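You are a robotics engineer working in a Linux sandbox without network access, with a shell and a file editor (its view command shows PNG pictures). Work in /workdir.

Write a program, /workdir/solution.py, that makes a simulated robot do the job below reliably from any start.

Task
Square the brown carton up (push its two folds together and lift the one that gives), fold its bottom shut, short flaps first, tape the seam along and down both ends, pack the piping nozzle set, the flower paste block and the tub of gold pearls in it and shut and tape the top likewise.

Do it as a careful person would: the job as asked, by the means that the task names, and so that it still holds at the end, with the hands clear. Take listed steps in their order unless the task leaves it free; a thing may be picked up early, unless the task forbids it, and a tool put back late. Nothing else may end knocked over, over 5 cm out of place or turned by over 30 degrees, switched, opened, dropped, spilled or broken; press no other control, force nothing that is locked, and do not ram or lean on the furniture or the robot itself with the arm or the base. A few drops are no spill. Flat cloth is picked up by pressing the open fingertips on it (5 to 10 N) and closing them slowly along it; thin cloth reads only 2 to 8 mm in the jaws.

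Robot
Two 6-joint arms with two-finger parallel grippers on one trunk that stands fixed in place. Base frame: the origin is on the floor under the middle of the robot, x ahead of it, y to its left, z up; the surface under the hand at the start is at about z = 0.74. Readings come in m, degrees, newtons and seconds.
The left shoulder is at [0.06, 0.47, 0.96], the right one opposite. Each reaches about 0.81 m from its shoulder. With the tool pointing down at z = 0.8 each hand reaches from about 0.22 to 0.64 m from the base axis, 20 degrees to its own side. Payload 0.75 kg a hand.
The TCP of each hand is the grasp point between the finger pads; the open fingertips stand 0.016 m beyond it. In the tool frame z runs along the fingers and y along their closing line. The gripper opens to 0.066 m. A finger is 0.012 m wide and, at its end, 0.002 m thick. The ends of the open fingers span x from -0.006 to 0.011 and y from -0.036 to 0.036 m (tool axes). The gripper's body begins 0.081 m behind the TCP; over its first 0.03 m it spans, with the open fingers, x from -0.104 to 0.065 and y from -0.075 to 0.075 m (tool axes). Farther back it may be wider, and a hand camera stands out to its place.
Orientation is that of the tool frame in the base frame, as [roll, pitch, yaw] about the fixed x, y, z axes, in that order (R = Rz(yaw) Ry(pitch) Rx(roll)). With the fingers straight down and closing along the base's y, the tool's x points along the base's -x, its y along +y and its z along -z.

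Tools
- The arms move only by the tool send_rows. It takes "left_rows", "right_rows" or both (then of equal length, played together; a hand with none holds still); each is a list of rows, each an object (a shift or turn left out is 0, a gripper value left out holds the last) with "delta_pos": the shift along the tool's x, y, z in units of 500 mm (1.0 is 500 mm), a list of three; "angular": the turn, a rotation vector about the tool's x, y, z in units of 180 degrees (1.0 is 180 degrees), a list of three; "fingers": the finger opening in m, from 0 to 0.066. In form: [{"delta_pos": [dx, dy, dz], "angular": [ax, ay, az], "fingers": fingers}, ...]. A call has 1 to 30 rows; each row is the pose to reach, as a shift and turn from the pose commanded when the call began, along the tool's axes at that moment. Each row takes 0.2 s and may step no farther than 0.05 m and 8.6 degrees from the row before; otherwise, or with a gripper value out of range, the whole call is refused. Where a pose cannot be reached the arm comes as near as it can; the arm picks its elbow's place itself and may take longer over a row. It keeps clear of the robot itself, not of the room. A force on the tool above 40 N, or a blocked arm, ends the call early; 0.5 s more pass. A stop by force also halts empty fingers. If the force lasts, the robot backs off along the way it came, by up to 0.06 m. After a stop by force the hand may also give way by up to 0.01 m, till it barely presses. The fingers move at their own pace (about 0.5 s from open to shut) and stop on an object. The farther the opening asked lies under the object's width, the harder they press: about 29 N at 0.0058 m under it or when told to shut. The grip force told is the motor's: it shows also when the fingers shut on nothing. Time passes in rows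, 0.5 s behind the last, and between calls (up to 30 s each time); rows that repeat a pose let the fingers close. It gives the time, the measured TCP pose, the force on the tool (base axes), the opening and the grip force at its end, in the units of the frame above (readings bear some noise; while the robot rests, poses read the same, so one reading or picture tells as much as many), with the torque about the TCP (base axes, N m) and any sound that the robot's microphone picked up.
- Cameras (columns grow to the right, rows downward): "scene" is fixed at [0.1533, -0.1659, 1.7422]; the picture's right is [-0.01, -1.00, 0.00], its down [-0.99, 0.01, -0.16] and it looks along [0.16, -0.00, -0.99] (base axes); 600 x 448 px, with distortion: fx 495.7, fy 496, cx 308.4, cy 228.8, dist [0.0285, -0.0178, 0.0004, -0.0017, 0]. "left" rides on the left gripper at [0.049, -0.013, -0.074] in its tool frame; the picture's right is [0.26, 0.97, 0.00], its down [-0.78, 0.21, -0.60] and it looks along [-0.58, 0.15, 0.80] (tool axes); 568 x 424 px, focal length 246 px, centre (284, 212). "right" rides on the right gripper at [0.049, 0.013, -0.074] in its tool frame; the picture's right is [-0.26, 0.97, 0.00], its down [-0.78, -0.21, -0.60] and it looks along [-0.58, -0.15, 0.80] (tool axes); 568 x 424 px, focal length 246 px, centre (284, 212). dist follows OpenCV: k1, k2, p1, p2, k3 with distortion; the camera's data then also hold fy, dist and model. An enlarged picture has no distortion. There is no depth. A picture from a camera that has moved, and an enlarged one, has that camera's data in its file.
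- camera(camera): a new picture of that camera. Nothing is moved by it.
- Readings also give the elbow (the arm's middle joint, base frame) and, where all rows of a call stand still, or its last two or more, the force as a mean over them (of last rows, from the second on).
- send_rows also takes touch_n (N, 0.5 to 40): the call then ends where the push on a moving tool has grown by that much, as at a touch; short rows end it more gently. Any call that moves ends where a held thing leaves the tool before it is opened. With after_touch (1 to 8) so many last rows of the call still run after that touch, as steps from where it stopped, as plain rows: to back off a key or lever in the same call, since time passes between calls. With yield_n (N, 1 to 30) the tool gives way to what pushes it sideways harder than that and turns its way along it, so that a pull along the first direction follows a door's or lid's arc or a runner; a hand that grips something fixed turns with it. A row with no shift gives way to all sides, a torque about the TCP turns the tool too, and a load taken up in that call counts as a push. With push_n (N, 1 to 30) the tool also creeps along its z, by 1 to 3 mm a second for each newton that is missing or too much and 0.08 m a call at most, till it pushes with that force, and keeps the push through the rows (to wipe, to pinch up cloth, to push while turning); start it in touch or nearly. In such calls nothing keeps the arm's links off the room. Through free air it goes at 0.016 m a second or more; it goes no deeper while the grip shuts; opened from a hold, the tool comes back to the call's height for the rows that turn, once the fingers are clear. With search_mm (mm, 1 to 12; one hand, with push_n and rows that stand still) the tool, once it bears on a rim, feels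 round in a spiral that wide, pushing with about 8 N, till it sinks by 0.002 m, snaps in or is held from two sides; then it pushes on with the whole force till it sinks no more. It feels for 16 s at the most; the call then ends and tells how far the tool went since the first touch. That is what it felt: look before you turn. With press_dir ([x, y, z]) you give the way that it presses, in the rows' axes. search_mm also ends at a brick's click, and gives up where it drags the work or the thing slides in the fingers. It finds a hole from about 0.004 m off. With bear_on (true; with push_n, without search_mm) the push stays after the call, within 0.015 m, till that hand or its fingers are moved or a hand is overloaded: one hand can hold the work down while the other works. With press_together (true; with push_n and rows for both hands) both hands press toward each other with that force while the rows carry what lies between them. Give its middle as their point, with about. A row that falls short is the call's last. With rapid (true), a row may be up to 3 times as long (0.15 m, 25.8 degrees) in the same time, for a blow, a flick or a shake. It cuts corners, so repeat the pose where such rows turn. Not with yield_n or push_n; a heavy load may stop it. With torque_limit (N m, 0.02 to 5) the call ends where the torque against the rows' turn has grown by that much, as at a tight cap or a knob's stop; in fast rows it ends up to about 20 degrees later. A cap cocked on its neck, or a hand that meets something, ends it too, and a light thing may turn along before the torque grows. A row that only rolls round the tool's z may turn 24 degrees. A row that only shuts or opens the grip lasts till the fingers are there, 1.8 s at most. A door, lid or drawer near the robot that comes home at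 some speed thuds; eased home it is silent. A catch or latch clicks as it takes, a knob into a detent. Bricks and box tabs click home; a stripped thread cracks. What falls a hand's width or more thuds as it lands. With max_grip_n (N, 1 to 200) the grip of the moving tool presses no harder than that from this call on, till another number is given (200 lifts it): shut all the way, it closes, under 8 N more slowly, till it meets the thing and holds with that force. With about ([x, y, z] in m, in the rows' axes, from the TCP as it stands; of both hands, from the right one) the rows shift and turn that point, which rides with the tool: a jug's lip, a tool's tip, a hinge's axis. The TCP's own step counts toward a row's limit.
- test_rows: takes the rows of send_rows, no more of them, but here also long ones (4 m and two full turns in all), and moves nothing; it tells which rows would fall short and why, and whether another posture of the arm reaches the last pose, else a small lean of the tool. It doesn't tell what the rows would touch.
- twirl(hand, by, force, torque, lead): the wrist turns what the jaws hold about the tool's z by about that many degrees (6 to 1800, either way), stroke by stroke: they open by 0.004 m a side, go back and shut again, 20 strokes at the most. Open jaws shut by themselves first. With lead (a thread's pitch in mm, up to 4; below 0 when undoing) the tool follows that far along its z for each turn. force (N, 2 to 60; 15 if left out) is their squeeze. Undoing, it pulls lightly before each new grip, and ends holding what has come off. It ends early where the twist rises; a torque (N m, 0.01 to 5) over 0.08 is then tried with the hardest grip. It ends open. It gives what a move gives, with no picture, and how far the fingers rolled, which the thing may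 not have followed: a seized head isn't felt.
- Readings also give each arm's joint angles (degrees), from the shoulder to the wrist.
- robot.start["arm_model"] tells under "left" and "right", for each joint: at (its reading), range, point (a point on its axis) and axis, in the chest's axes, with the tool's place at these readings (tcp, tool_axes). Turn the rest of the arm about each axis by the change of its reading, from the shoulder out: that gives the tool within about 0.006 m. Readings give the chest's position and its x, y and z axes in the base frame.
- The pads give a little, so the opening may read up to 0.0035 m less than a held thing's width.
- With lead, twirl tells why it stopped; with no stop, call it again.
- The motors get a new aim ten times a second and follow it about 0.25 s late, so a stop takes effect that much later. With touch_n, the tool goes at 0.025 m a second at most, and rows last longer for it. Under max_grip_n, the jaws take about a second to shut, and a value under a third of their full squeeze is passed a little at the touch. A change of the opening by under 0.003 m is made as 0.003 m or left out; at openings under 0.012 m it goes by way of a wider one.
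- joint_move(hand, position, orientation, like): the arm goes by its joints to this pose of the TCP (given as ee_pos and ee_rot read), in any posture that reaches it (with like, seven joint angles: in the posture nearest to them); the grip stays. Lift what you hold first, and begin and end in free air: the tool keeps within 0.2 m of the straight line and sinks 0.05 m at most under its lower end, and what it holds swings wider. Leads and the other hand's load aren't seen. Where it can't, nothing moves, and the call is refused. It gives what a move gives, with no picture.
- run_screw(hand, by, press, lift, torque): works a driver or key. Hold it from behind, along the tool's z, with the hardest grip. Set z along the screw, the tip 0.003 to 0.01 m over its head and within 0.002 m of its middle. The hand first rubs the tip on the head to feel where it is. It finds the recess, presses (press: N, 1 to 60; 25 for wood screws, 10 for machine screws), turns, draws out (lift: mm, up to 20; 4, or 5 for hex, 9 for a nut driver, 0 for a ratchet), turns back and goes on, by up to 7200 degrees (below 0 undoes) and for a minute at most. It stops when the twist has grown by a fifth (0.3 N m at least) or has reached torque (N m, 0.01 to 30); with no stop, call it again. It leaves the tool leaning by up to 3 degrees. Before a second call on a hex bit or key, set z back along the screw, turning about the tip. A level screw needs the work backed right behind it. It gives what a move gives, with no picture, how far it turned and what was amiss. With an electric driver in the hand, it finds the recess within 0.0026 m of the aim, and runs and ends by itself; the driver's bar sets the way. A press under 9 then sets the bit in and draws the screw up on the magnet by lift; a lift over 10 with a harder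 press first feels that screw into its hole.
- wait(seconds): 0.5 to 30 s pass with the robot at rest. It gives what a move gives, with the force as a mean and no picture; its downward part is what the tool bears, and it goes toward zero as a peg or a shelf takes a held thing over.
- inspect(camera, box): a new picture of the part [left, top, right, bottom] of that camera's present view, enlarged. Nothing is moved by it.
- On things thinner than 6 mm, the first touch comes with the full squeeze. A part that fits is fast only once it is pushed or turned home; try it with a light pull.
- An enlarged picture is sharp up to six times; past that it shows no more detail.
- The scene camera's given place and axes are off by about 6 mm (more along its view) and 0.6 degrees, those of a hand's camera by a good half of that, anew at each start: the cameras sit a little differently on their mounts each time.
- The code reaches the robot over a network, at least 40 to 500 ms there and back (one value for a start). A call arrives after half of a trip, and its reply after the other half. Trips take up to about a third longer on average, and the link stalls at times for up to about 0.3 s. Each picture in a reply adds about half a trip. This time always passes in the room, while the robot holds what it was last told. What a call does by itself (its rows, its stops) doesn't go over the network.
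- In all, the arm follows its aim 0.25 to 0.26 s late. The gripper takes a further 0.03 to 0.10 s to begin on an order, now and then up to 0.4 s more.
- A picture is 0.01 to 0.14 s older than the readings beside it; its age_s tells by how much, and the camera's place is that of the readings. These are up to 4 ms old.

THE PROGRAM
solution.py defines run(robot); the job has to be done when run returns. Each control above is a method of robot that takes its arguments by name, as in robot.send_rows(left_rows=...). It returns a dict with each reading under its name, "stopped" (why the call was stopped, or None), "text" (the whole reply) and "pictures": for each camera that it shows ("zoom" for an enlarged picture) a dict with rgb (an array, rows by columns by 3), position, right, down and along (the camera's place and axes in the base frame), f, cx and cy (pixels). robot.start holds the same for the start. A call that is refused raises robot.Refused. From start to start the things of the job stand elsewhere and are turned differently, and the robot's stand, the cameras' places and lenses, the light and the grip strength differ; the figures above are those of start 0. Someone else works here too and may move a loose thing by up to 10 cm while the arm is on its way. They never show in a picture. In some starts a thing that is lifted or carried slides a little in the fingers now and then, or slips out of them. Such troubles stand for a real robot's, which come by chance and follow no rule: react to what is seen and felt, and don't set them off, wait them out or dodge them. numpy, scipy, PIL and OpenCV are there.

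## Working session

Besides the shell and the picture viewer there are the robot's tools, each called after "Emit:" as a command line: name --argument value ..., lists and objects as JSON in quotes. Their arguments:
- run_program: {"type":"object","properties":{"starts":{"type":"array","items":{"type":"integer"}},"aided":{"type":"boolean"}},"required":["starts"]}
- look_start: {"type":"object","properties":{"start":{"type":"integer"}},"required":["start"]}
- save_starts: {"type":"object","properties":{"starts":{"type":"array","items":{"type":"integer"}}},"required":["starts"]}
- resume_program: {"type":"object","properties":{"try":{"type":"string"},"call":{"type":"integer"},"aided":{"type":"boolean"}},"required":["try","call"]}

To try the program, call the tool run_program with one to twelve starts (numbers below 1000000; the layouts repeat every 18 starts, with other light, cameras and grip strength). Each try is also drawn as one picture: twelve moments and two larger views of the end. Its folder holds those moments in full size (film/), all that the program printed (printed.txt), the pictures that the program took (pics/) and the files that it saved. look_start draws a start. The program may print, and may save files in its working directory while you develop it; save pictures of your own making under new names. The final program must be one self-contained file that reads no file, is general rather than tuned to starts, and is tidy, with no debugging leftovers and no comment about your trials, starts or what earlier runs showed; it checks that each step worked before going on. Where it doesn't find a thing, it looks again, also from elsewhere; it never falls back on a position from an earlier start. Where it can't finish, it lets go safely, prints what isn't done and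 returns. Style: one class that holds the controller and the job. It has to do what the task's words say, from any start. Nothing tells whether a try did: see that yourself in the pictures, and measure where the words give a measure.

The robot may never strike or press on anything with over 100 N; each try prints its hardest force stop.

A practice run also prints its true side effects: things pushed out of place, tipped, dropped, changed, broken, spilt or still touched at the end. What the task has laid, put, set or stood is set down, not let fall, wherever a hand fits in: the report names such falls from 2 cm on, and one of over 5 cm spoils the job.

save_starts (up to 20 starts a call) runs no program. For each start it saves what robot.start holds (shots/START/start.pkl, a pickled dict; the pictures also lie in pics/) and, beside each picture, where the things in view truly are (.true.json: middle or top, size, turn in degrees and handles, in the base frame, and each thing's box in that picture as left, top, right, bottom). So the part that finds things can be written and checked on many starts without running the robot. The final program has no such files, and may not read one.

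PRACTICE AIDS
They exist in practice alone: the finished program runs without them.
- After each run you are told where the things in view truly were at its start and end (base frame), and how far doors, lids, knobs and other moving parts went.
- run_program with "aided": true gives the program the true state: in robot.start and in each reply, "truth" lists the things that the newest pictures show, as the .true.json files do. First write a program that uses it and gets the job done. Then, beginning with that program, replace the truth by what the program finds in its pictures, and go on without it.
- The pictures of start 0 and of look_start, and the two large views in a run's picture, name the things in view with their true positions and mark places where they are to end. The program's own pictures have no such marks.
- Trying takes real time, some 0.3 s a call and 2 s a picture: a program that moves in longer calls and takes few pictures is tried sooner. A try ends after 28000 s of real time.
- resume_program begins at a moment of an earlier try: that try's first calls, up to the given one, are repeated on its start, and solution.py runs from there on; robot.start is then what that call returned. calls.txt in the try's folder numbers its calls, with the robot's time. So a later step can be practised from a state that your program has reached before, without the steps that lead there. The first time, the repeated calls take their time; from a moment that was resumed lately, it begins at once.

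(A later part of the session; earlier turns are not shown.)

Emit:
run_program --starts '[211,212,213,214,215,216,217,218,219,220,221,222]' --aided false

```text
start 211: the program ran to its end; ended at 1300 s after 629 calls; force stops 0; side effects: none; picture: runs/076_start211/film.png
truly, at the start (base frame, m): piping nozzle set middle [0.354, 0.029, 0.76], turned -83.0 degrees; brown carton inside top [0.405, -0.181, 0.818], turned -116.0 degrees; flower paste block middle [0.439, 0.005, 0.757], turned -93.0 degrees; tub of gold pearls middle [0.525, 0.002, 0.772], turned -73.0 degrees; brown carton back top flap middle [0.46, -0.374, 0.751], turned to 0.0 degrees (shut 90.0, open 0.0); brown carton back wall middle [0.38, -0.336, 0.751], turned to 178.0 degrees (shut 90.0, open 0.0); brown carton right top flap middle [0.443, -0.4, 0.744], turned to -0.0 degrees (shut 90.0, open 0.0); brown carton right wall middle [0.367, -0.363, 0.744], turned to 2.0 degrees (shut 90.0, open 0.0); brown carton back bottom flap middle [0.3, -0.297, 0.751], turned to 0.0 degrees (shut 90.0, open 0.0); brown carton front top flap middle [0.525, -0.239, 0.742], turned to 0.0 degrees (shut 90.0, open 0.0); brown carton right bottom flap middle [0.29, -0.326, 0.744], turned to -0.0 degrees (shut 90.0, open 0.0); brown carton left top flap middle [0.535, -0.21, 0.748], turned to 0.0 degrees (shut 90.0, open 0.0); brown carton left wall middle [0.458, -0.174, 0.748], turned to 2.0 degrees (shut 90.0, open 0.0); brown carton front bottom flap middle [0.365, -0.162, 0.742], turned to 0.0 degrees (shut 90.0, open 0.0); brown carton left bottom flap middle [0.382, -0.137, 0.748], turned to 0.0 degrees (shut 90.0, open 0.0); red tape gun middle [0.43, -0.577, 0.769],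 turned 14.0 degrees
truly, at the end (base frame, m): brown carton middle [0.321, -0.213, 0.792], turned 144.0 degrees; red tape gun middle [0.43, -0.582, 0.769], turned 13.0 degrees
truly, parts that move: brown carton back top flap turns from 90 (shut) to 0 (open) degrees: 0 at the start, -27.9 to 90.3 on the way, 90.3 at the end; brown carton back wall turns from 90 (shut) to 0 (open) degrees: 178 at the start, 45 to 178 on the way, 87.9 at the end; brown carton right top flap turns from 90 (shut) to 0 (open) degrees: -0 at the start, -0 to 132.1 on the way, 90 at the end; brown carton right wall turns from 90 (shut) to 0 (open) degrees: 2 at the start, 2 to 135 on the way, 92.1 at the end; brown carton back bottom flap turns from 90 (shut) to 0 (open) degrees: 0 at the start, -25.4 to 90.3 on the way, 90 at the end; brown carton front top flap turns from 90 (shut) to 0 (open) degrees: 0 at the start, -27.4 to 90.3 on the way, 90.2 at the end; brown carton right bottom flap turns from 90 (shut) to 0 (open) degrees: -0 at the start, -0 to 152.7 on the way, 89.7 at the end; brown carton left top flap turns from 90 (shut) to 0 (open) degrees: 0 at the start, 0 to 138.8 on the way, 90 at the end

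start 212: the program ran to its end; ended at 1100 s after 582 calls; force stops 0; side effects: none; picture: runs/076_start212/film.png
truly, at the start (base frame, m): brown carton middle [0.357, -0.128, 0.742], turned -79.0 degrees; piping nozzle set middle [0.286, 0.131, 0.76], turned -15.0 degrees; brown carton inside top [0.313, -0.137, 0.818], turned -79.0 degrees; flower paste block middle [0.407, 0.136, 0.757], turned 154.0 degrees; tub of gold pearls middle [0.513, 0.115, 0.772], turned -90.0 degrees; brown carton back wall middle [0.386, -0.275, 0.751], turned to 178.0 degrees (shut 90.0, open 0.0); brown carton left top flap middle [0.434, -0.082, 0.748], turned to 0.0 degrees (shut 90.0, open 0.0); brown carton back bottom flap middle [0.299, -0.293, 0.751], turned to 0.0 degrees (shut 90.0, open 0.0); brown carton left wall middle [0.351, -0.099, 0.748], turned to 2.0 degrees (shut 90.0, open 0.0); brown carton back top flap middle [0.473, -0.258, 0.751], turned to 0.0 degrees (shut 90.0, open 0.0); brown carton front bottom flap middle [0.27, -0.146, 0.742], turned to 0.0 degrees (shut 90.0, open 0.0); brown carton left bottom flap middle [0.268, -0.115, 0.748], turned to 0.0 degrees (shut 90.0, open 0.0); brown carton front top flap middle [0.444, -0.111, 0.742], turned to 0.0 degrees (shut 90.0, open 0.0); red tape gun middle [0.374, -0.508, 0.769], turned 23.0 degrees; carton leaflet middle [0.704, -0.239, 0.873], turned -101.0 degrees
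truly, at the end (base frame, m): brown carton middle [0.314, -0.199, 0.792], turned 139.0 degrees; red tape gun middle [0.375, -0.51, 0.769], turned 23.0 degrees
truly, parts that move: brown carton back wall turns from 90 (shut) to 0 (open) degrees: 178 at the start, 45 to 178 on the way, 87.8 at the end; brown carton left top flap turns from 90 (shut) to 0 (open) degrees: 0 at the start, 0 to 138.8 on the way, 90 at the end; brown carton back bottom flap turns from 90 (shut) to 0 (open) degrees: 0 at the start, -24.3 to 90.4 on the way, 90 at the end; brown carton left wall turns from 90 (shut) to 0 (open) degrees: 2 at the start, 2 to 135 on the way, 92.2 at the end; brown carton back top flap turns from 90 (shut) to 0 (open) degrees: 0 at the start, -27.2 to 90.3 on the way, 90.3 at the end; brown carton front bottom flap turns from 90 (shut) to 0 (open) degrees: 0 at the start, -2.2 to 90.4 on the way, 90 at the end; brown carton left bottom flap turns from 90 (shut) to 0 (open) degrees: 0 at the start, 0 to 138.2 on the way, 89.7 at the end; brown carton front top flap turns from 90 (shut) to 0 (open) degrees: 0 at the start, -27.3 to 90.3 on the way, 90.2 at the end

start 213: the program ran to its end; ended at 1089 s after 593 calls; force stops 0; side effects: none; picture: runs/076_start213/film.png
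truly, at the start (base frame, m): brown carton middle [0.429, 0.009, 0.742], turned -82.0 degrees; piping nozzle set middle [0.338, 0.259, 0.76], turned -52.0 degrees; brown carton inside top [0.385, 0.002, 0.818], turned -82.0 degrees; flower paste block middle [0.457, 0.253, 0.757], turned 19.0 degrees; tub of gold pearls middle [0.557, 0.218, 0.772], turned -65.0 degrees; brown carton back bottom flap middle [0.363, -0.153, 0.751], turned to 0.0 degrees (shut 90.0, open 0.0); brown carton front bottom flap middle [0.341, -0.004, 0.742], turned to 0.0 degrees (shut 90.0, open 0.0); brown carton back wall middle [0.451, -0.14, 0.751], turned to 178.0 degrees (shut 90.0, open 0.0); brown carton left bottom flap middle [0.34, 0.026, 0.748], turned to 0.0 degrees (shut 90.0, open 0.0); brown carton left wall middle [0.424, 0.038, 0.748], turned to 2.0 degrees (shut 90.0, open 0.0); brown carton back top flap middle [0.539, -0.127, 0.751], turned to 0.0 degrees (shut 90.0, open 0.0); brown carton front top flap middle [0.517, 0.022, 0.742], turned to 0.0 degrees (shut 90.0, open 0.0); brown carton left top flap middle [0.508, 0.051, 0.748], turned to 0.0 degrees (shut 90.0, open 0.0); red tape gun middle [0.421, -0.368, 0.769], turned 25.0 degrees; carton leaflet middle [0.738, -0.047, 0.873], turned -94.0 degrees
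truly, at the end (base frame, m): brown carton middle [0.321, -0.204, 0.792], turned 141.0 degrees
truly, parts that move: brown carton back bottom flap turns from 90 (shut) to 0 (open) degrees: 0 at the start, -25.3 to 90.4 on the way, 90 at the end; brown carton front bottom flap turns from 90 (shut) to 0 (open) degrees: 0 at the start, -2.2 to 90.4 on the way, 90 at the end; brown carton back wall turns from 90 (shut) to 0 (open) degrees: 178 at the start, 45 to 178 on the way, 87.9 at the end; brown carton left bottom flap turns from 90 (shut) to 0 (open) degrees: 0 at the start, 0 to 141.7 on the way, 89.7 at the end; brown carton left wall turns from 90 (shut) to 0 (open) degrees: 2 at the start, 2 to 135 on the way, 92.1 at the end; brown carton back top flap turns from 90 (shut) to 0 (open) degrees: 0 at the start, -27.9 to 90.3 on the way, 90.3 at the end; brown carton front top flap turns from 90 (shut) to 0 (open) degrees: 0 at the start, -28.8 to 90.3 on the way, 90.2 at the end; brown carton left top flap turns from 90 (shut) to 0 (open) degrees: 0 at the start, 0 to 138.9 on the way, 90 at the end

start 214: the program ran to its end; ended at 563 s after 301 calls; force stops 0; side effects: none; picture: runs/076_start214/film.png
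truly, at the start (base frame, m): piping nozzle set middle [0.307, 0.209, 0.76], turned 14.0 degrees; brown carton inside top [0.376, -0.039, 0.818], turned -143.0 degrees; flower paste block middle [0.42, 0.137, 0.757], turned 74.0 degrees; tub of gold pearls middle [0.502, 0.13, 0.772], turned -94.0 degrees; brown carton back wall middle [0.283, -0.165, 0.751], turned to 178.0 degrees (shut 90.0, open 0.0); brown carton back bottom flap middle [0.229, -0.094, 0.751], turned to 0.0 degrees (shut 90.0, open 0.0); brown carton back top flap middle [0.336, -0.236, 0.751], turned to 0.0 degrees (shut 90.0, open 0.0); brown carton left wall middle [0.427, -0.057, 0.748], turned to 2.0 degrees (shut 90.0, open 0.0); brown carton front bottom flap middle [0.349, -0.004, 0.742], turned to 0.0 degrees (shut 90.0, open 0.0); brown carton front top flap middle [0.456, -0.146, 0.742], turned to 0.0 degrees (shut 90.0, open 0.0); brown carton left bottom flap middle [0.376, 0.011, 0.748], turned to 0.0 degrees (shut 90.0, open 0.0); brown carton left top flap middle [0.478, -0.125, 0.748], turned to 0.0 degrees (shut 90.0, open 0.0); carton leaflet middle [0.68, -0.126, 0.873], turned -98.0 degrees; red tape gun middle [0.404, -0.427, 0.769], turned 1.0 degrees
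truly, at the end (base frame, m): brown carton middle [0.311, -0.163, 0.866], turned -46.0 degrees; piping nozzle set middle [0.421, 0.346, 0.76], turned 90.0 degrees; brown carton inside top [0.366, -0.109, 0.911], turned -46.0 degrees; flower paste block middle [0.51, 0.342, 0.757], turned 89.0 degrees; tub of gold pearls middle [0.501, 0.248, 0.772], turned -88.0 degrees
truly, parts that move: brown carton back wall turns from 90 (shut) to 0 (open) degrees: 178 at the start, 45 to 178 on the way, 88.7 at the end; brown carton back bottom flap turns from 90 (shut) to 0 (open) degrees: 0 at the start, -20.4 to 2 on the way, -3 at the end; brown carton back top flap turns from 90 (shut) to 0 (open) degrees: 0 at the start, -1 to 13.1 on the way, 1.7 at the end; brown carton left wall turns from 90 (shut) to 0 (open) degrees: 2 at the start, 2 to 135 on the way, 91.3 at the end; brown carton front bottom flap turns from 90 (shut) to 0 (open) degrees: 0 at the start, -3.1 to 41.8 on the way, 18.8 at the end; brown carton front top flap turns from 90 (shut) to 0 (open) degrees: 0 at the start, -6.8 to 5.3 on the way, -1.1 at the end; brown carton left bottom flap turns from 90 (shut) to 0 (open) degrees: 0 at the start, -0.3 to 132.1 on the way, 79.6 at the end; brown carton left top flap turns from 90 (shut) to 0 (open) degrees: 0 at the start, 0 to 0 on the way, -0 at the end
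shut: the front flap does not go down
shut: the front flap does not go down
shut: the front flap does not go down
shut: the front flap does not go down
Giving up, as the front flap does not go down. Not done: shut and tape its bottom; turn it over; pack the three things; shut and tape its top.

start 215: the program ran to its end; ended at 1050 s after 593 calls; force stops 0; side effects: none; picture: runs/076_start215/film.png
truly, at the start (base frame, m): brown carton middle [0.32, -0.1, 0.742], turned -90.0 degrees; piping nozzle set middle [0.23, 0.092, 0.76], turned -169.0 degrees; brown carton inside top [0.275, -0.1, 0.818], turned -90.0 degrees; flower paste block middle [0.35, 0.125, 0.757], turned -90.0 degrees; tub of gold pearls middle [0.445, 0.105, 0.772], turned -90.0 degrees; red tape gun middle [0.345, -0.495, 0.769], turned 10.0 degrees; brown carton right top flap middle [0.405, -0.28, 0.744], turned to -0.0 degrees (shut 90.0, open 0.0); brown carton back top flap middle [0.409, -0.25, 0.751], turned to 0.0 degrees (shut 90.0, open 0.0); brown carton back wall middle [0.32, -0.25, 0.751], turned to 178.0 degrees (shut 90.0, open 0.0); brown carton left bottom flap middle [0.235, -0.07, 0.748], turned to 0.0 degrees (shut 90.0, open 0.0); brown carton left wall middle [0.32, -0.07, 0.748], turned to 2.0 degrees (shut 90.0, open 0.0); brown carton back bottom flap middle [0.231, -0.25, 0.751], turned to 0.0 degrees (shut 90.0, open 0.0); brown carton front bottom flap middle [0.231, -0.1, 0.742], turned to 0.0 degrees (shut 90.0, open 0.0); brown carton left top flap middle [0.405, -0.07, 0.748], turned to 0.0 degrees (shut 90.0, open 0.0); brown carton front top flap middle [0.409, -0.1, 0.742], turned to 0.0 degrees (shut 90.0, open 0.0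); carton leaflet middle [0.64, -0.175, 0.873], turned -90.0 degrees
truly, at the end (base frame, m): brown carton middle [0.285, -0.21, 0.792], turned 140.0 degrees; red tape gun middle [0.345, -0.493, 0.769], turned 10.0 degrees
truly, parts that move: brown carton right top flap turns from 90 (shut) to 0 (open) degrees: -0 at the start, -0 to 132.2 on the way, 90 at the end; brown carton back top flap turns from 90 (shut) to 0 (open) degrees: 0 at the start, -27.7 to 90.3 on the way, 90.3 at the end; brown carton back wall turns from 90 (shut) to 0 (open) degrees: 178 at the start, 45 to 178 on the way, 87.8 at the end; brown carton left bottom flap turns from 90 (shut) to 0 (open) degrees: 0 at the start, -0.3 to 140.1 on the way, 89.7 at the end; brown carton left wall turns from 90 (shut) to 0 (open) degrees: 2 at the start, 2 to 135 on the way, 92.2 at the end; brown carton back bottom flap turns from 90 (shut) to 0 (open) degrees: 0 at the start, -26.4 to 90.3 on the way, 90 at the end; brown carton front bottom flap turns from 90 (shut) to 0 (open) degrees: 0 at the start, -2.4 to 90.3 on the way, 90 at the end; brown carton left top flap turns from 90 (shut) to 0 (open) degrees: 0 at the start, 0 to 138.7 on the way, 90 at the end
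pack: the tub of gold pearls is not in the jaws

start 216: the program ran to its end; ended at 1088 s after 601 calls; force stops 0; side effects: none; picture: runs/076_start216/film.png
truly, at the start (base frame, m): brown carton middle [0.32, -0.15, 0.742], turned -90.0 degrees; piping nozzle set middle [0.276, 0.102, 0.76], turned 77.0 degrees; brown carton inside top [0.275, -0.15, 0.818], turned -90.0 degrees; flower paste block middle [0.35, 0.075, 0.757], turned -90.0 degrees; tub of gold pearls middle [0.445, 0.055, 0.772], turned -90.0 degrees; brown carton back wall middle [0.32, -0.3, 0.751], turned to 178.0 degrees (shut 90.0, open 0.0); brown carton back top flap middle [0.409, -0.3, 0.751], turned to 0.0 degrees (shut 90.0, open 0.0); brown carton left wall middle [0.32, -0.12, 0.748], turned to 2.0 degrees (shut 90.0, open 0.0); brown carton left top flap middle [0.405, -0.12, 0.748], turned to 0.0 degrees (shut 90.0, open 0.0); brown carton left bottom flap middle [0.235, -0.12, 0.748], turned to 0.0 degrees (shut 90.0, open 0.0); brown carton back bottom flap middle [0.231, -0.3, 0.751], turned to 0.0 degrees (shut 90.0, open 0.0); brown carton front top flap middle [0.409, -0.15, 0.742], turned to 0.0 degrees (shut 90.0, open 0.0); brown carton front bottom flap middle [0.231, -0.15, 0.742], turned to 0.0 degrees (shut 90.0, open 0.0); carton leaflet middle [0.64, -0.225, 0.873], turned -90.0 degrees; red tape gun middle [0.345, -0.545, 0.769], turned 10.0 degrees
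truly, at the end (base frame, m): brown carton middle [0.288, -0.207, 0.792], turned 136.0 degrees; red tape gun middle [0.349, -0.545, 0.769], turned 9.0 degrees
truly, parts that move: brown carton back wall turns from 90 (shut) to 0 (open) degrees: 178 at the start, 45 to 178 on the way, 88.7 at the end; brown carton back top flap turns from 90 (shut) to 0 (open) degrees: 0 at the start, -29 to 90.3 on the way, 90.3 at the end; brown carton left wall turns from 90 (shut) to 0 (open) degrees: 2 at the start, 2 to 135 on the way, 91.3 at the end; brown carton left top flap turns from 90 (shut) to 0 (open) degrees: 0 at the start, 0 to 138.8 on the way, 90 at the end; brown carton left bottom flap turns from 90 (shut) to 0 (open) degrees: 0 at the start, 0 to 140.4 on the way, 89.7 at the end; brown carton back bottom flap turns from 90 (shut) to 0 (open) degrees: 0 at the start, -26.3 to 90.4 on the way, 90 at the end; brown carton front top flap turns from 90 (shut) to 0 (open) degrees: 0 at the start, -28.4 to 90.3 on the way, 90.1 at the end; brown carton front bottom flap turns from 90 (shut) to 0 (open) degrees: 0 at the start, -1.1 to 90.4 on the way, 90 at the end
park: the tub of gold pearls is not in the jaws

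start 217: the program ran to its end; ended at 1182 s after 577 calls; force stops 0; side effects: none; picture: runs/076_start217/film.png
truly, at the start (base frame, m): brown carton middle [0.361, -0.09, 0.742], turned -87.0 degrees; piping nozzle set middle [0.277, 0.089, 0.76], turned -81.0 degrees; brown carton inside top [0.316, -0.092, 0.818], turned -87.0 degrees; flower paste block middle [0.379, 0.15, 0.757], turned -91.0 degrees; tub of gold pearls middle [0.52, 0.115, 0.772], turned -116.0 degrees; brown carton left wall middle [0.359, -0.06, 0.748], turned to 2.0 degrees (shut 90.0, open 0.0); brown carton left bottom flap middle [0.274, -0.065, 0.748], turned to 0.0 degrees (shut 90.0, open 0.0); brown carton front bottom flap middle [0.272, -0.095, 0.742], turned to 0.0 degrees (shut 90.0, open 0.0); brown carton back wall middle [0.37, -0.239, 0.751], turned to 178.0 degrees (shut 90.0, open 0.0); brown carton back bottom flap middle [0.281, -0.245, 0.751], turned to 0.0 degrees (shut 90.0, open 0.0); brown carton left top flap middle [0.444, -0.054, 0.748], turned to 0.0 degrees (shut 90.0, open 0.0); brown carton front top flap middle [0.449, -0.084, 0.742], turned to 0.0 degrees (shut 90.0, open 0.0); brown carton back top flap middle [0.458, -0.234, 0.751], turned to 0.0 degrees (shut 90.0, open 0.0); red tape gun middle [0.387, -0.444, 0.769], turned 2.0 degrees; carton leaflet middle [0.698, -0.216, 0.873], turned -87.0 degrees
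truly, at the end (base frame, m): brown carton middle [0.32, -0.214, 0.792], turned 142.0 degrees; red tape gun middle [0.389, -0.443, 0.769], turned 2.0 degrees
truly, parts that move: brown carton left wall turns from 90 (shut) to 0 (open) degrees: 2 at the start, 2 to 135 on the way, 92.1 at the end; brown carton left bottom flap turns from 90 (shut) to 0 (open) degrees: 0 at the start, 0 to 143.2 on the way, 89.7 at the end; brown carton front bottom flap turns from 90 (shut) to 0 (open) degrees: 0 at the start, -4.6 to 90.3 on the way, 90 at the end; brown carton back wall turns from 90 (shut) to 0 (open) degrees: 178 at the start, 45 to 178 on the way, 87.9 at the end; brown carton back bottom flap turns from 90 (shut) to 0 (open) degrees: 0 at the start, -25.5 to 90.3 on the way, 90 at the end; brown carton left top flap turns from 90 (shut) to 0 (open) degrees: 0 at the start, 0 to 138.9 on the way, 90 at the end; brown carton front top flap turns from 90 (shut) to 0 (open) degrees: 0 at the start, -28.3 to 90.3 on the way, 90.2 at the end; brown carton back top flap turns from 90 (shut) to 0 (open) degrees: 0 at the start, -28.5 to 90.3 on the way, 90.3 at the end

start 218: the program ran to its end; ended at 427 s after 230 calls; force stops 2, the hardest at 44 N; side effects: none; picture: runs/076_start218/film.png
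truly, at the start (base frame, m): brown carton middle [0.411, -0.183, 0.742], turned -121.0 degrees; piping nozzle set middle [0.297, 0.088, 0.76], turned -96.0 degrees; brown carton inside top [0.372, -0.161, 0.818], turned -121.0 degrees; flower paste block middle [0.41, 0.108, 0.757], turned 78.0 degrees; tub of gold pearls middle [0.509, 0.083, 0.772], turned -73.0 degrees; brown carton back wall middle [0.334, -0.312, 0.751], turned to 178.0 degrees (shut 90.0, open 0.0); brown carton back bottom flap middle [0.258, -0.267, 0.751], turned to 0.0 degrees (shut 90.0, open 0.0); brown carton back top flap middle [0.41, -0.358, 0.751], turned to 0.0 degrees (shut 90.0, open 0.0); brown carton front bottom flap middle [0.334, -0.138, 0.742], turned to 0.0 degrees (shut 90.0, open 0.0); brown carton left wall middle [0.426, -0.158, 0.748], turned to 2.0 degrees (shut 90.0, open 0.0); brown carton left bottom flap middle [0.353, -0.114, 0.748], turned to 0.0 degrees (shut 90.0, open 0.0); brown carton front top flap middle [0.487, -0.229, 0.742], turned to 0.0 degrees (shut 90.0, open 0.0); brown carton left top flap middle [0.499, -0.201, 0.748], turned to 0.0 degrees (shut 90.0, open 0.0); red tape gun middle [0.406, -0.515, 0.769], turned 4.0 degrees; carton leaflet middle [0.704, -0.187, 0.873], turned -99.0 degrees
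truly, at the end (base frame, m): brown carton middle [0.355, -0.099, 0.742], turned -85.0 degrees; piping nozzle set middle [0.421, 0.349, 0.76], turned -91.0 degrees; flower paste block middle [0.511, 0.348, 0.757], turned 89.0 degrees; tub of gold pearls middle [0.502, 0.252, 0.772], turned -84.0 degrees; red tape gun middle [0.406, -0.514, 0.769], turned 4.0 degrees
truly, parts that move: brown carton back wall turns from 90 (shut) to 0 (open) degrees: 178 at the start, 45 to 178 on the way, 117.9 at the end; brown carton back bottom flap turns from 90 (shut) to 0 (open) degrees: 0 at the start, 0 to 5 on the way, 0.4 at the end; brown carton back top flap turns from 90 (shut) to 0 (open) degrees: 0 at the start, -2.1 to 10.2 on the way, 1.6 at the end; brown carton front bottom flap turns from 90 (shut) to 0 (open) degrees: 0 at the start, 0 to 3 on the way, 1.1 at the end; brown carton left wall turns from 90 (shut) to 0 (open) degrees: 2 at the start, 2 to 135 on the way, 62.1 at the end; brown carton left bottom flap turns from 90 (shut) to 0 (open) degrees: 0 at the start, -4.7 to 1.6 on the way, -1 at the end; brown carton front top flap turns from 90 (shut) to 0 (open) degrees: 0 at the start, 0 to 1.3 on the way, 1.2 at the end; brown carton left top flap turns from 90 (shut) to 0 (open) degrees: 0 at the start, -1.3 to 13.9 on the way, 1.2 at the end
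square_up: the carton does not stay open
square_up: stopped in row 3 (right hand): the force on the tool passed its limit at 44 N (the readings are from after the stop)
square_up: the carton has been moved
square_up: stopped in row 3 (right hand): the force on the tool passed its limit at 40 N (the readings are from after the stop)
square_up: the carton does not stay open
Giving up, as the carton does not stay open. Not done: square the carton up; shut and tape its bottom; turn it over; pack the three things; shut and tape its top.

start 219: the program ran to its end; ended at 1080 s after 595 calls; force stops 0; side effects: none; picture: runs/076_start219/film.png
truly, at the start (base frame, m): brown carton middle [0.396, -0.13, 0.742], turned -75.0 degrees; piping nozzle set middle [0.32, 0.071, 0.76], turned -23.0 degrees; brown carton inside top [0.353, -0.142, 0.818], turned -75.0 degrees; flower paste block middle [0.437, 0.096, 0.757], turned -63.0 degrees; tub of gold pearls middle [0.553, 0.106, 0.772], turned -63.0 degrees; brown carton left bottom flap middle [0.306, -0.124, 0.748], turned to 0.0 degrees (shut 90.0, open 0.0); brown carton front bottom flap middle [0.311, -0.154, 0.742], turned to 0.0 degrees (shut 90.0, open 0.0); brown carton left wall middle [0.388, -0.101, 0.748], turned to 2.0 degrees (shut 90.0, open 0.0); brown carton back bottom flap middle [0.351, -0.298, 0.751], turned to 0.0 degrees (shut 90.0, open 0.0); brown carton back wall middle [0.436, -0.275, 0.751], turned to 178.0 degrees (shut 90.0, open 0.0); brown carton left top flap middle [0.47, -0.079, 0.748], turned to 0.0 degrees (shut 90.0, open 0.0); brown carton front top flap middle [0.482, -0.107, 0.742], turned to 0.0 degrees (shut 90.0, open 0.0); brown carton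 back top flap middle [0.522, -0.251, 0.751], turned to 0.0 degrees (shut 90.0, open 0.0); red tape gun middle [0.427, -0.45, 0.769], turned 13.0 degrees
truly, at the end (base frame, m): brown carton middle [0.312, -0.209, 0.792], turned 142.0 degrees
truly, parts that move: brown carton left bottom flap turns from 90 (shut) to 0 (open) degrees: 0 at the start, 0 to 143.7 on the way, 89.7 at the end; brown carton front bottom flap turns from 90 (shut) to 0 (open) degrees: 0 at the start, -4.3 to 90.3 on the way, 90 at the end; brown carton left wall turns from 90 (shut) to 0 (open) degrees: 2 at the start, 2 to 135 on the way, 92.1 at the end; brown carton back bottom flap turns from 90 (shut) to 0 (open) degrees: 0 at the start, -24.3 to 90.3 on the way, 90 at the end; brown carton back wall turns from 90 (shut) to 0 (open) degrees: 178 at the start, 45 to 178 on the way, 87.9 at the end; brown carton left top flap turns from 90 (shut) to 0 (open) degrees: 0 at the start, 0 to 138.8 on the way, 90 at the end; brown carton front top flap turns from 90 (shut) to 0 (open) degrees: 0 at the start, -27.9 to 90.3 on the way, 90.2 at the end; brown carton back top flap turns from 90 (shut) to 0 (open) degrees: 0 at the start, -28 to 90.3 on the way, 90.3 at the end

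start 220: the program ran to its end; ended at 1084 s after 584 calls; force stops 0; side effects: none; picture: runs/076_start220/film.png
truly, at the start (base frame, m): brown carton middle [0.361, -0.096, 0.742], turned -90.0 degrees; piping nozzle set middle [0.286, 0.167, 0.76], turned 114.0 degrees; brown carton inside top [0.316, -0.096, 0.818], turned -90.0 degrees; flower paste block middle [0.398, 0.14, 0.757], turned -172.0 degrees; tub of gold pearls middle [0.491, 0.114, 0.772], turned -91.0 degrees; brown carton left wall middle [0.361, -0.066, 0.748], turned to 2.0 degrees (shut 90.0, open 0.0); brown carton left bottom flap middle [0.276, -0.066, 0.748], turned to 0.0 degrees (shut 90.0, open 0.0); brown carton front bottom flap middle [0.272, -0.096, 0.742], turned to 0.0 degrees (shut 90.0, open 0.0); brown carton back wall middle [0.361, -0.246, 0.751], turned to 178.0 degrees (shut 90.0, open 0.0); brown carton left top flap middle [0.446, -0.066, 0.748], turned to 0.0 degrees (shut 90.0, open 0.0); brown carton back bottom flap middle [0.272, -0.246, 0.751], turned to 0.0 degrees (shut 90.0, open 0.0); brown carton front top flap middle [0.45, -0.096, 0.742], turned to 0.0 degrees (shut 90.0, open 0.0); brown carton back top flap middle [0.449, -0.246, 0.751], turned to 0.0 degrees (shut 90.0, open 0.0); carton leaflet middle [0.682, -0.145, 0.873], turned -96.0 degrees; red tape gun middle [0.415, -0.482, 0.769], turned -2.0 degrees
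truly, at the end (base frame, m): brown carton middle [0.3, -0.214, 0.792], turned 141.0 degrees; red tape gun middle [0.415, -0.481, 0.769], turned 0.0 degrees
truly, parts that move: brown carton left wall turns from 90 (shut) to 0 (open) degrees: 2 at the start, 2 to 135 on the way, 92.1 at the end; brown carton left bottom flap turns from 90 (shut) to 0 (open) degrees: 0 at the start, -0.2 to 139.3 on the way, 89.7 at the end; brown carton front bottom flap turns from 90 (shut) to 0 (open) degrees: 0 at the start, -2.8 to 90.3 on the way, 90 at the end; brown carton back wall turns from 90 (shut) to 0 (open) degrees: 178 at the start, 45 to 178 on the way, 87.9 at the end; brown carton left top flap turns from 90 (shut) to 0 (open) degrees: 0 at the start, 0 to 138.9 on the way, 90 at the end; brown carton back bottom flap turns from 90 (shut) to 0 (open) degrees: 0 at the start, -19.8 to 90.3 on the way, 90 at the end; brown carton front top flap turns from 90 (shut) to 0 (open) degrees: 0 at the start, -28.3 to 90.3 on the way, 90.1 at the end; brown carton back top flap turns from 90 (shut) to 0 (open) degrees: 0 at the start, -28.5 to 90.3 on the way, 90.3 at the end

start 221: the program ran to its end; ended at 1172 s after 568 calls; force stops 0; side effects: none; picture: runs/076_start221/film.png
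truly, at the start (base frame, m): brown carton middle [0.32, -0.05, 0.742], turned -90.0 degrees; piping nozzle set middle [0.23, 0.166, 0.76], turned -111.0 degrees; brown carton inside top [0.275, -0.05, 0.818], turned -90.0 degrees; flower paste block middle [0.336, 0.212, 0.757], turned -60.0 degrees; tub of gold pearls middle [0.445, 0.155, 0.772], turned -90.0 degrees; brown carton back top flap middle [0.409, -0.2, 0.751], turned to 0.0 degrees (shut 90.0, open 0.0); brown carton back wall middle [0.32, -0.2, 0.751], turned to 178.0 degrees (shut 90.0, open 0.0); brown carton front top flap middle [0.409, -0.05, 0.742], turned to 0.0 degrees (shut 90.0, open 0.0); brown carton left top flap middle [0.405, -0.02, 0.748], turned to 0.0 degrees (shut 90.0, open 0.0); brown carton left wall middle [0.32, -0.02, 0.748], turned to 2.0 degrees (shut 90.0, open 0.0); brown carton back bottom flap middle [0.231, -0.2, 0.751], turned to 0.0 degrees (shut 90.0, open 0.0); carton leaflet middle [0.64, -0.125, 0.873], turned -90.0 degrees; brown carton front bottom flap middle [0.231, -0.05, 0.742], turned to 0.0 degrees (shut 90.0, open 0.0); brown carton left bottom flap middle [0.235, -0.02, 0.748], turned to 0.0 degrees (shut 90.0, open 0.0); red tape gun middle [0.345, -0.445, 0.769], turned 10.0 degrees
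truly, at the end (base frame, m): brown carton middle [0.291, -0.208, 0.792], turned 138.0 degrees; red tape gun middle [0.349, -0.445, 0.769], turned 8.0 degrees
truly, parts that move: brown carton back top flap turns from 90 (shut) to 0 (open) degrees: 0 at the start, -28.1 to 90.3 on the way, 90.3 at the end; brown carton back wall turns from 90 (shut) to 0 (open) degrees: 178 at the start, 45 to 178 on the way, 87.9 at the end; brown carton front top flap turns from 90 (shut) to 0 (open) degrees: 0 at the start, -27.2 to 90.3 on the way, 90.1 at the end; brown carton left top flap turns from 90 (shut) to 0 (open) degrees: 0 at the start, 0 to 138.8 on the way, 90 at the end; brown carton left wall turns from 90 (shut) to 0 (open) degrees: 2 at the start, 2 to 135 on the way, 92.1 at the end; brown carton back bottom flap turns from 90 (shut) to 0 (open) degrees: 0 at the start, -26.6 to 90.3 on the way, 90 at the end; brown carton front bottom flap turns from 90 (shut) to 0 (open) degrees: 0 at the start, -3.3 to 90.4 on the way, 90 at the end; brown carton left bottom flap turns from 90 (shut) to 0 (open) degrees: 0 at the start, -0.4 to 140.7 on the way, 89.7 at the end

start 222: the program ran to its end; ended at 1416 s after 630 calls; force stops 0; side effects: none; picture: runs/076_start222/film.png
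truly, at the start (base frame, m): brown carton middle [0.451, -0.134, 0.742], turned -91.0 degrees; piping nozzle set middle [0.331, 0.064, 0.76], turned 118.0 degrees; brown carton inside top [0.406, -0.133, 0.818], turned -91.0 degrees; flower paste block middle [0.442, 0.145, 0.757], turned -42.0 degrees; tub of gold pearls middle [0.561, 0.1, 0.772], turned -102.0 degrees; brown carton back bottom flap middle [0.358, -0.282, 0.751], turned to 0.0 degrees (shut 90.0, open 0.0); brown carton right bottom flap middle [0.362, -0.312, 0.744], turned to -0.0 degrees (shut 90.0, open 0.0); brown carton back wall middle [0.447, -0.284, 0.751], turned to 178.0 degrees (shut 90.0, open 0.0); brown carton left bottom flap middle [0.367, -0.102, 0.748], turned to 0.0 degrees (shut 90.0, open 0.0); brown carton right wall middle [0.446, -0.315, 0.744], turned to 2.0 degrees (shut 90.0, open 0.0); brown carton front bottom flap middle [0.362, -0.132, 0.742], turned to 0.0 degrees (shut 90.0, open 0.0); brown carton left wall middle [0.452, -0.104, 0.748], turned to 2.0 degrees (shut 90.0, open 0.0); brown carton back top flap middle [0.536, -0.287, 0.751], turned to 0.0 degrees (shut 90.0, open 0.0); brown carton right top flap middle [0.531, -0.317, 0.744], turned to -0.0 degrees (shut 90.0, open 0.0); brown carton front top flap middle [0.54, -0.137, 0.742], turned to 0.0 degrees (shut 90.0, open 0.0); brown carton left top flap middle [0.537, -0.107, 0.748], turned to 0.0 degrees (shut 90.0, open 0.0)
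truly, at the end (base frame, m): brown carton middle [0.32, -0.194, 0.792], turned 139.0 degrees; red tape gun middle [0.457, -0.501, 0.769], turned 16.0 degrees
truly, parts that move: brown carton back bottom flap turns from 90 (shut) to 0 (open) degrees: 0 at the start, -26 to 90.3 on the way, 90 at the end; brown carton right bottom flap turns from 90 (shut) to 0 (open) degrees: -0 at the start, -0 to 155.5 on the way, 89.7 at the end; brown carton back wall turns from 90 (shut) to 0 (open) degrees: 178 at the start, 45 to 178 on the way, 87.8 at the end; brown carton left bottom flap turns from 90 (shut) to 0 (open) degrees: 0 at the start, 0 to 135.2 on the way, 89.7 at the end; brown carton right wall turns from 90 (shut) to 0 (open) degrees: 2 at the start, 2 to 135 on the way, 92.2 at the end; brown carton front bottom flap turns from 90 (shut) to 0 (open) degrees: 0 at the start, -3.8 to 90.4 on the way, 90 at the end; brown carton left wall turns from 90 (shut) to 0 (open) degrees: 2 at the start, 2 to 135 on the way, 92.2 at the end; brown carton back top flap turns from 90 (shut) to 0 (open) degrees: 0 at the start, -28.4 to 90.3 on the way, 90.3 at the end
```

View /workdir/runs/076_start218/film.png

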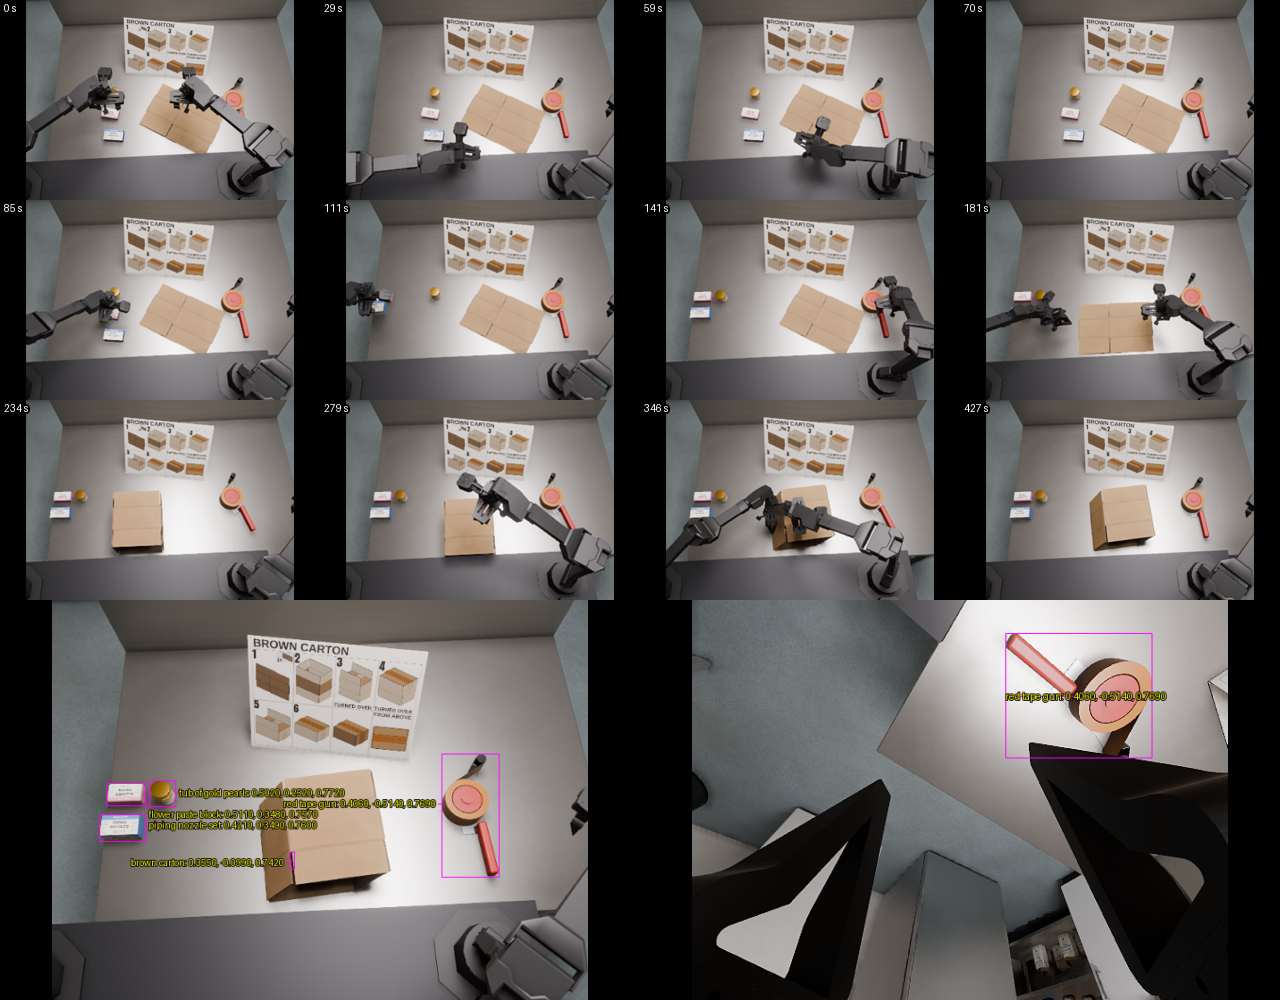

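```bash
cd /workdir; ls runs/076_start218/pics | grep png | tr '\n' ' '; echo; ls runs/076_start214/pics | grep png | tr '\n' ' '; cat tools/mont.py; awk '{printf "%s:%s ",$1,substr($4,1,4)}' runs/076_start218/calls.txt | cut -c600-2400
```

```text
000_left.png 000_right.png 000_scene.png 003_zoom.png 004_zoom.png 007_left.png 011_left.png 014_left.png 017_left.png 021_right.png 025_right.png 028_right.png 031_right.png 033_zoom.png 034_scene.png 035_scene.png 036_zoom.png 037_scene.png 038_zoom.png 039_scene.png 040_zoom.png 041_scene.png 042_zoom.png 047_left.png 062_left.png 077_left.png 093_right.png 101_zoom.png 104_zoom.png 114_zoom.png 118_zoom.png 146_zoom.png 154_zoom.png 156_zoom.png 167_zoom.png 170_zoom.png 177_zoom.png 180_right.png 184_zoom.png 208_zoom.png 212_zoom.png 240_zoom.png 242_right.png 250_right.png 252_right.png 261_right.png 
000_left.png 000_right.png 000_scene.png 003_zoom.png 006_right.png 008_zoom.png 011_left.png 015_left.png 018_left.png 021_left.png 025_right.png 029_right.png 032_right.png 035_right.png 037_zoom.png 040_right.png 042_scene.png 043_scene.png 044_zoom.png 045_scene.png 046_zoom.png 047_scene.png 048_zoom.png 049_scene.png 050_zoom.png 055_left.png 069_left.png 083_left.png 097_right.png 106_zoom.png 108_zoom.png 119_zoom.png 122_zoom.png 149_zoom.png 152_zoom.png 161_zoom.png 163_zoom.png 165_zoom.png 174_zoom.png 177_zoom.png 181_zoom.png 200_zoom.png 202_zoom.png 211_zoom.png 230_zoom.png 247_zoom.png 249_zoom.png 258_zoom.png 273_zoom.png 275_zoom.png 284_zoom.png 299_zoom.png 302_zoom.png 310_zoom.png 327_right.png 329_right.png 337_right.png import sys
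from PIL import Image, ImageDraw
out=sys.argv[1]; n=int(sys.argv[2]); sc=float(sys.argv[3]); fs=sys.argv[4:]
ims=[Image.open(f).convert('RGB') for f in fs]
ims=[i.resize((int(i.width*sc),int(i.height*sc)),Image.LANCZOS) for i in ims]
w=max(i.width for i in ims);h=max(i.height for i in ims)
M=Image.new('RGB',(w*n,h*((len(ims)+n-1)//n)))
for k,i in enumerate(ims):
    ImageDraw.Draw(i).text((3,3),fs[k].split('/')[-1],fill=(255,255,0))
    M.paste(i,(w*(k%n),h*(k//n)))
M.save(out)
77:send 78:send 79:send 80:send 81:send 82:insp 83:send 84:insp 85:send 86:send 87:send 88:send 89:send 90:send 91:send 92:send 93:insp 94:send 95:send 96:insp 97:send 98:send 99:send 100:send 101:send 102:send 103:send 104:send 105:send 106:send 107:send 108:send 109:send 110:send 111:send 112:send 113:send 114:send 115:send 116:send 117:send 118:wait 119:send 120:send 121:insp 122:send 123:send 124:send 125:send 126:send 127:send 128:insp 129:send 130:insp 131:send 132:send 133:send 134:send 135:send 136:join 137:join 138:send 139:send 140:insp 141:send 142:insp 143:send 144:send 145:send 146:send 147:send 148:send 149:insp 150:send 151:came 152:send 153:send 154:send 155:insp 156:send 157:send 158:send 159:send 160:send 161:send 162:send 163:send 164:send 165:send 166:send 167:send 168:send 169:send 170:send 171:send 172:send 173:join 174:join 175:send 176:send 177:insp 178:send 179:send 180:insp 181:send 182:send 183:send 184:send 185:send 186:send 187:send 188:send 189:send 190:send 191:send 192:send 193:send 194:send 195:send 196:send 197:send 198:wait 199:send 200:join 201:join 202:send 203:join 204:join 205:insp 206:send 207:came 208:send 209:send 210:send 211:send 212:send 213:send 214:send 215:came 216:send 217:came 218:send 219:send 220:send 221:send 222:send 223:send 224:send 225:came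 226:send 227:send 228:send 229:send 230:send 
```

```bash
cd /workdir; P=runs/076_start218/pics; Q=runs/076_start214/pics; python3 tools/mont.py out/m.png 4 0.5 $P/146_zoom.png $P/154_zoom.png $P/156_zoom.png $P/170_zoom.png $Q/200_zoom.png $Q/202_zoom.png $Q/211_zoom.png $Q/230_zoom.png $Q/247_zoom.png $Q/249_zoom.png $Q/258_zoom.png $Q/273_zoom.png; sed -n '/^def fit_tube/,/^def fit_carton/p' src/b_vision.py; sed -n '/^def fit_outline/,/^def rough_place/p' src/b_vision.py; sed -n 1,25p tools/env2.py
```

```text
def fit_tube(view, guess):
    """Likewise the carton on its front wall, flat or opened, with its shear."""
    fits = [fit_outline(view, lying_shape, rough_place(view, lying_shape, np.r_[guess[:3], shear], range(-24, 25, 6)),
                        vec(0.02, 0.02, 5, 20), (20, 8, 3), 2.5)[::2] for shear in (10, 45, 87)]
    flat, share = fit_flat(view)
    return max([fit for fit in fits if fit[0][3] > 15] + [(np.r_[flat, 2], share)], key=lambda fit: fit[1])


def fit_carton(view, guess):
def fit_outline(view, shape, guess, spread, reaches, slack=1.5):
    """Fits the parameters of shape(parameters), a list of blocks, to the edge of the card in the picture.
    Returns them, the matched edge points, and the share of the outline that was confirmed, where the picture tells."""
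    x = np.array(guess, float)
    score = card_map(view, silhouette(view, shape(x)))
    for reach in reaches:
        blocks = shape(x)
        weights, normals = outline(view, blocks)
        pixels = project(view, weights @ np.vstack(blocks))
        off = find_edges(score, pixels, normals, reach) if len(pixels) else np.zeros(0)
        found = np.isfinite(off)
        if found.sum() < 12:
            return x, None, 0.0
        match = weights[found], pixels[found] + off[found, None] * normals[found], normals[found]
        x = least_squares(lambda x: np.r_[edge_errors(view, shape(x), match), (x - guess) / spread], x,
                          loss="soft_l1", f_scale=max(0.4, reach / 8), x_scale=spread, max_nfev=12).x
    telling = found | (np.abs(sample(score, pixels[:, None] + vec(-5, 5)[:, None] * normals[:, None])) > 0.6).all(1)
    return x, match, np.sum(np.abs(edge_errors(view, shape(x), match)) < slack) / max(40, telling.sum())


def edge_errors(view, blocks, match):
    weights, targets, normals = match
    return ((project(view, weights @ np.vstack(blocks)) - targets) * normals).sum(1)


GRID = 0.004
GROUND = np.stack(np.meshgrid(np.arange(0.06, 0.98, GRID), np.arange(-0.84, 0.66, GRID), [0.0], indexing="ij"), -1)[:, :, 0]


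def from_above(view, image, height):
    """An image laid out on the level at this height: rows along x, columns along y; nan where unseen."""
    points = GROUND + height * Z
    ahead = (points - view.p) @ view.R[:, 2] > 0.03
    return np.where(ahead, sample(image, project(view, points)), np.nan)


def colours(view):
    """Lightness, warmth and greenness of each pixel, against those of the grey table."""
    light, warm, green = tints(view)
    light = light / np.percentile(light, 75)
    lit = light > 0.35
    plain = lit & (np.hypot(warm - np.percentile(warm[lit], 35), green - np.median(green[lit])) < 0.12)
    return light, np.where(light > 0.04, warm - np.median(warm[plain]), 0), np.where(light > 0.04, green - np.median(green[plain]), 0)


def best_rectangle(view, height, length, width, turns):
    """Where a brown rectangle of this size lies on that level: its middle and the direction of its length."""
    score = np.nan_to_num(from_above(view, card_score(view), height))
    offsets = np.stack(np.meshgrid(*[np.arange(-62, 63) * GRID] * 2, [0.0], indexing="ij"), -1)[:, :, 0]
    results = []
    for turn in turns:
        beyond = np.maximum(np.abs(offsets @ heading(turn)) - length / 2, np.abs(offsets @ heading(turn + 90)) - width / 2)
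        template = np.where(beyond < 0, 1, np.where(beyond < 0.02, -1, 0)).astype(np.float32)
        response = cv2.filter2D(score.astype(np.float32), -1, template, borderType=cv2.BORDER_CONSTANT)
        results.append((response.max(), turn, GROUND[np.unravel_index(response.argmax(), response.shape)]))
    _, turn, middle = max(results, key=lambda r: r[0])
    return middle, turn


def card_score(view):
    """+1 for brown card, -1 for other lit things, 0 for dark ones."""
    light, warm, green = colours(view)
    card = np.where(light > 0.4, (warm > 0.17) & (warm < 0.95) & (np.abs(green) < 0.2), warm > 0.25)
    return np.where(card | (light > 0.3), 2.0 * card - 1, 0).astype(np.float32)


def rough_place(view, shape, guess, turns, within=0.13):
import glob,json,pickle,os,sys
open('/tmp/allsrc.py','w').write(''.join(open(_f).read() for _f in sorted(glob.glob('/workdir/src/[a-y]_*.py')))); exec(compile(open('/tmp/allsrc.py').read(),'/tmp/allsrc.py','exec'))
from PIL import Image
np.set_printoptions(precision=4,suppress=True,linewidth=220)
def mm(a): return np.round(np.asarray(a)*1e3).astype(int)
def loadpic(path):
    c=json.load(open(path.replace('.png','.json'))); c['rgb']=np.array(Image.open(path).convert('RGB')); return c
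def loadview(path): return view_of(loadpic(path))
def loadlog(run): return pickle.load(open(f'/workdir/runs/{run}/log.pkl','rb'))
def truth_of(log):
    T={}
    for l in log:
        if l[1] in('camera','inspect'):
            for t in l[3] or []: T.setdefault(t['name'].replace('brown carton ',''),t)
    return T
def flat_world(c,yaw):
    u=heading(yaw+180); R=np.column_stack([u,Z,np.cross(u,Z)]); o=level(c)+(TABLE+CARD)*Z+R@(HALF_WIDTH*vec(-cosd(2),sind(2),0))
    return [b@R.T+o for b in carton_blocks(2)]
def draw(view,pix,col=(0,255,0),k=2,im=None):
    im=cv2.resize(view.rgb,None,fx=k,fy=k,interpolation=cv2.INTER_CUBIC) if im is None else im
    for p in pix:
        if np.isfinite(p).all(): cv2.circle(im,tuple(np.round(((p+.5)*k-.5)*8).astype(int)),10,col,-1,cv2.LINE_AA,3)
    return im
def save(ims,ncol=2,path='/workdir/out/m.png'):
    h=max(i.shape[0] for i in ims); w=max(i.shape[1] for i in ims); o=np.zeros((h*((len(ims)+ncol-1)//ncol),w*ncol,3),np.uint8)
```

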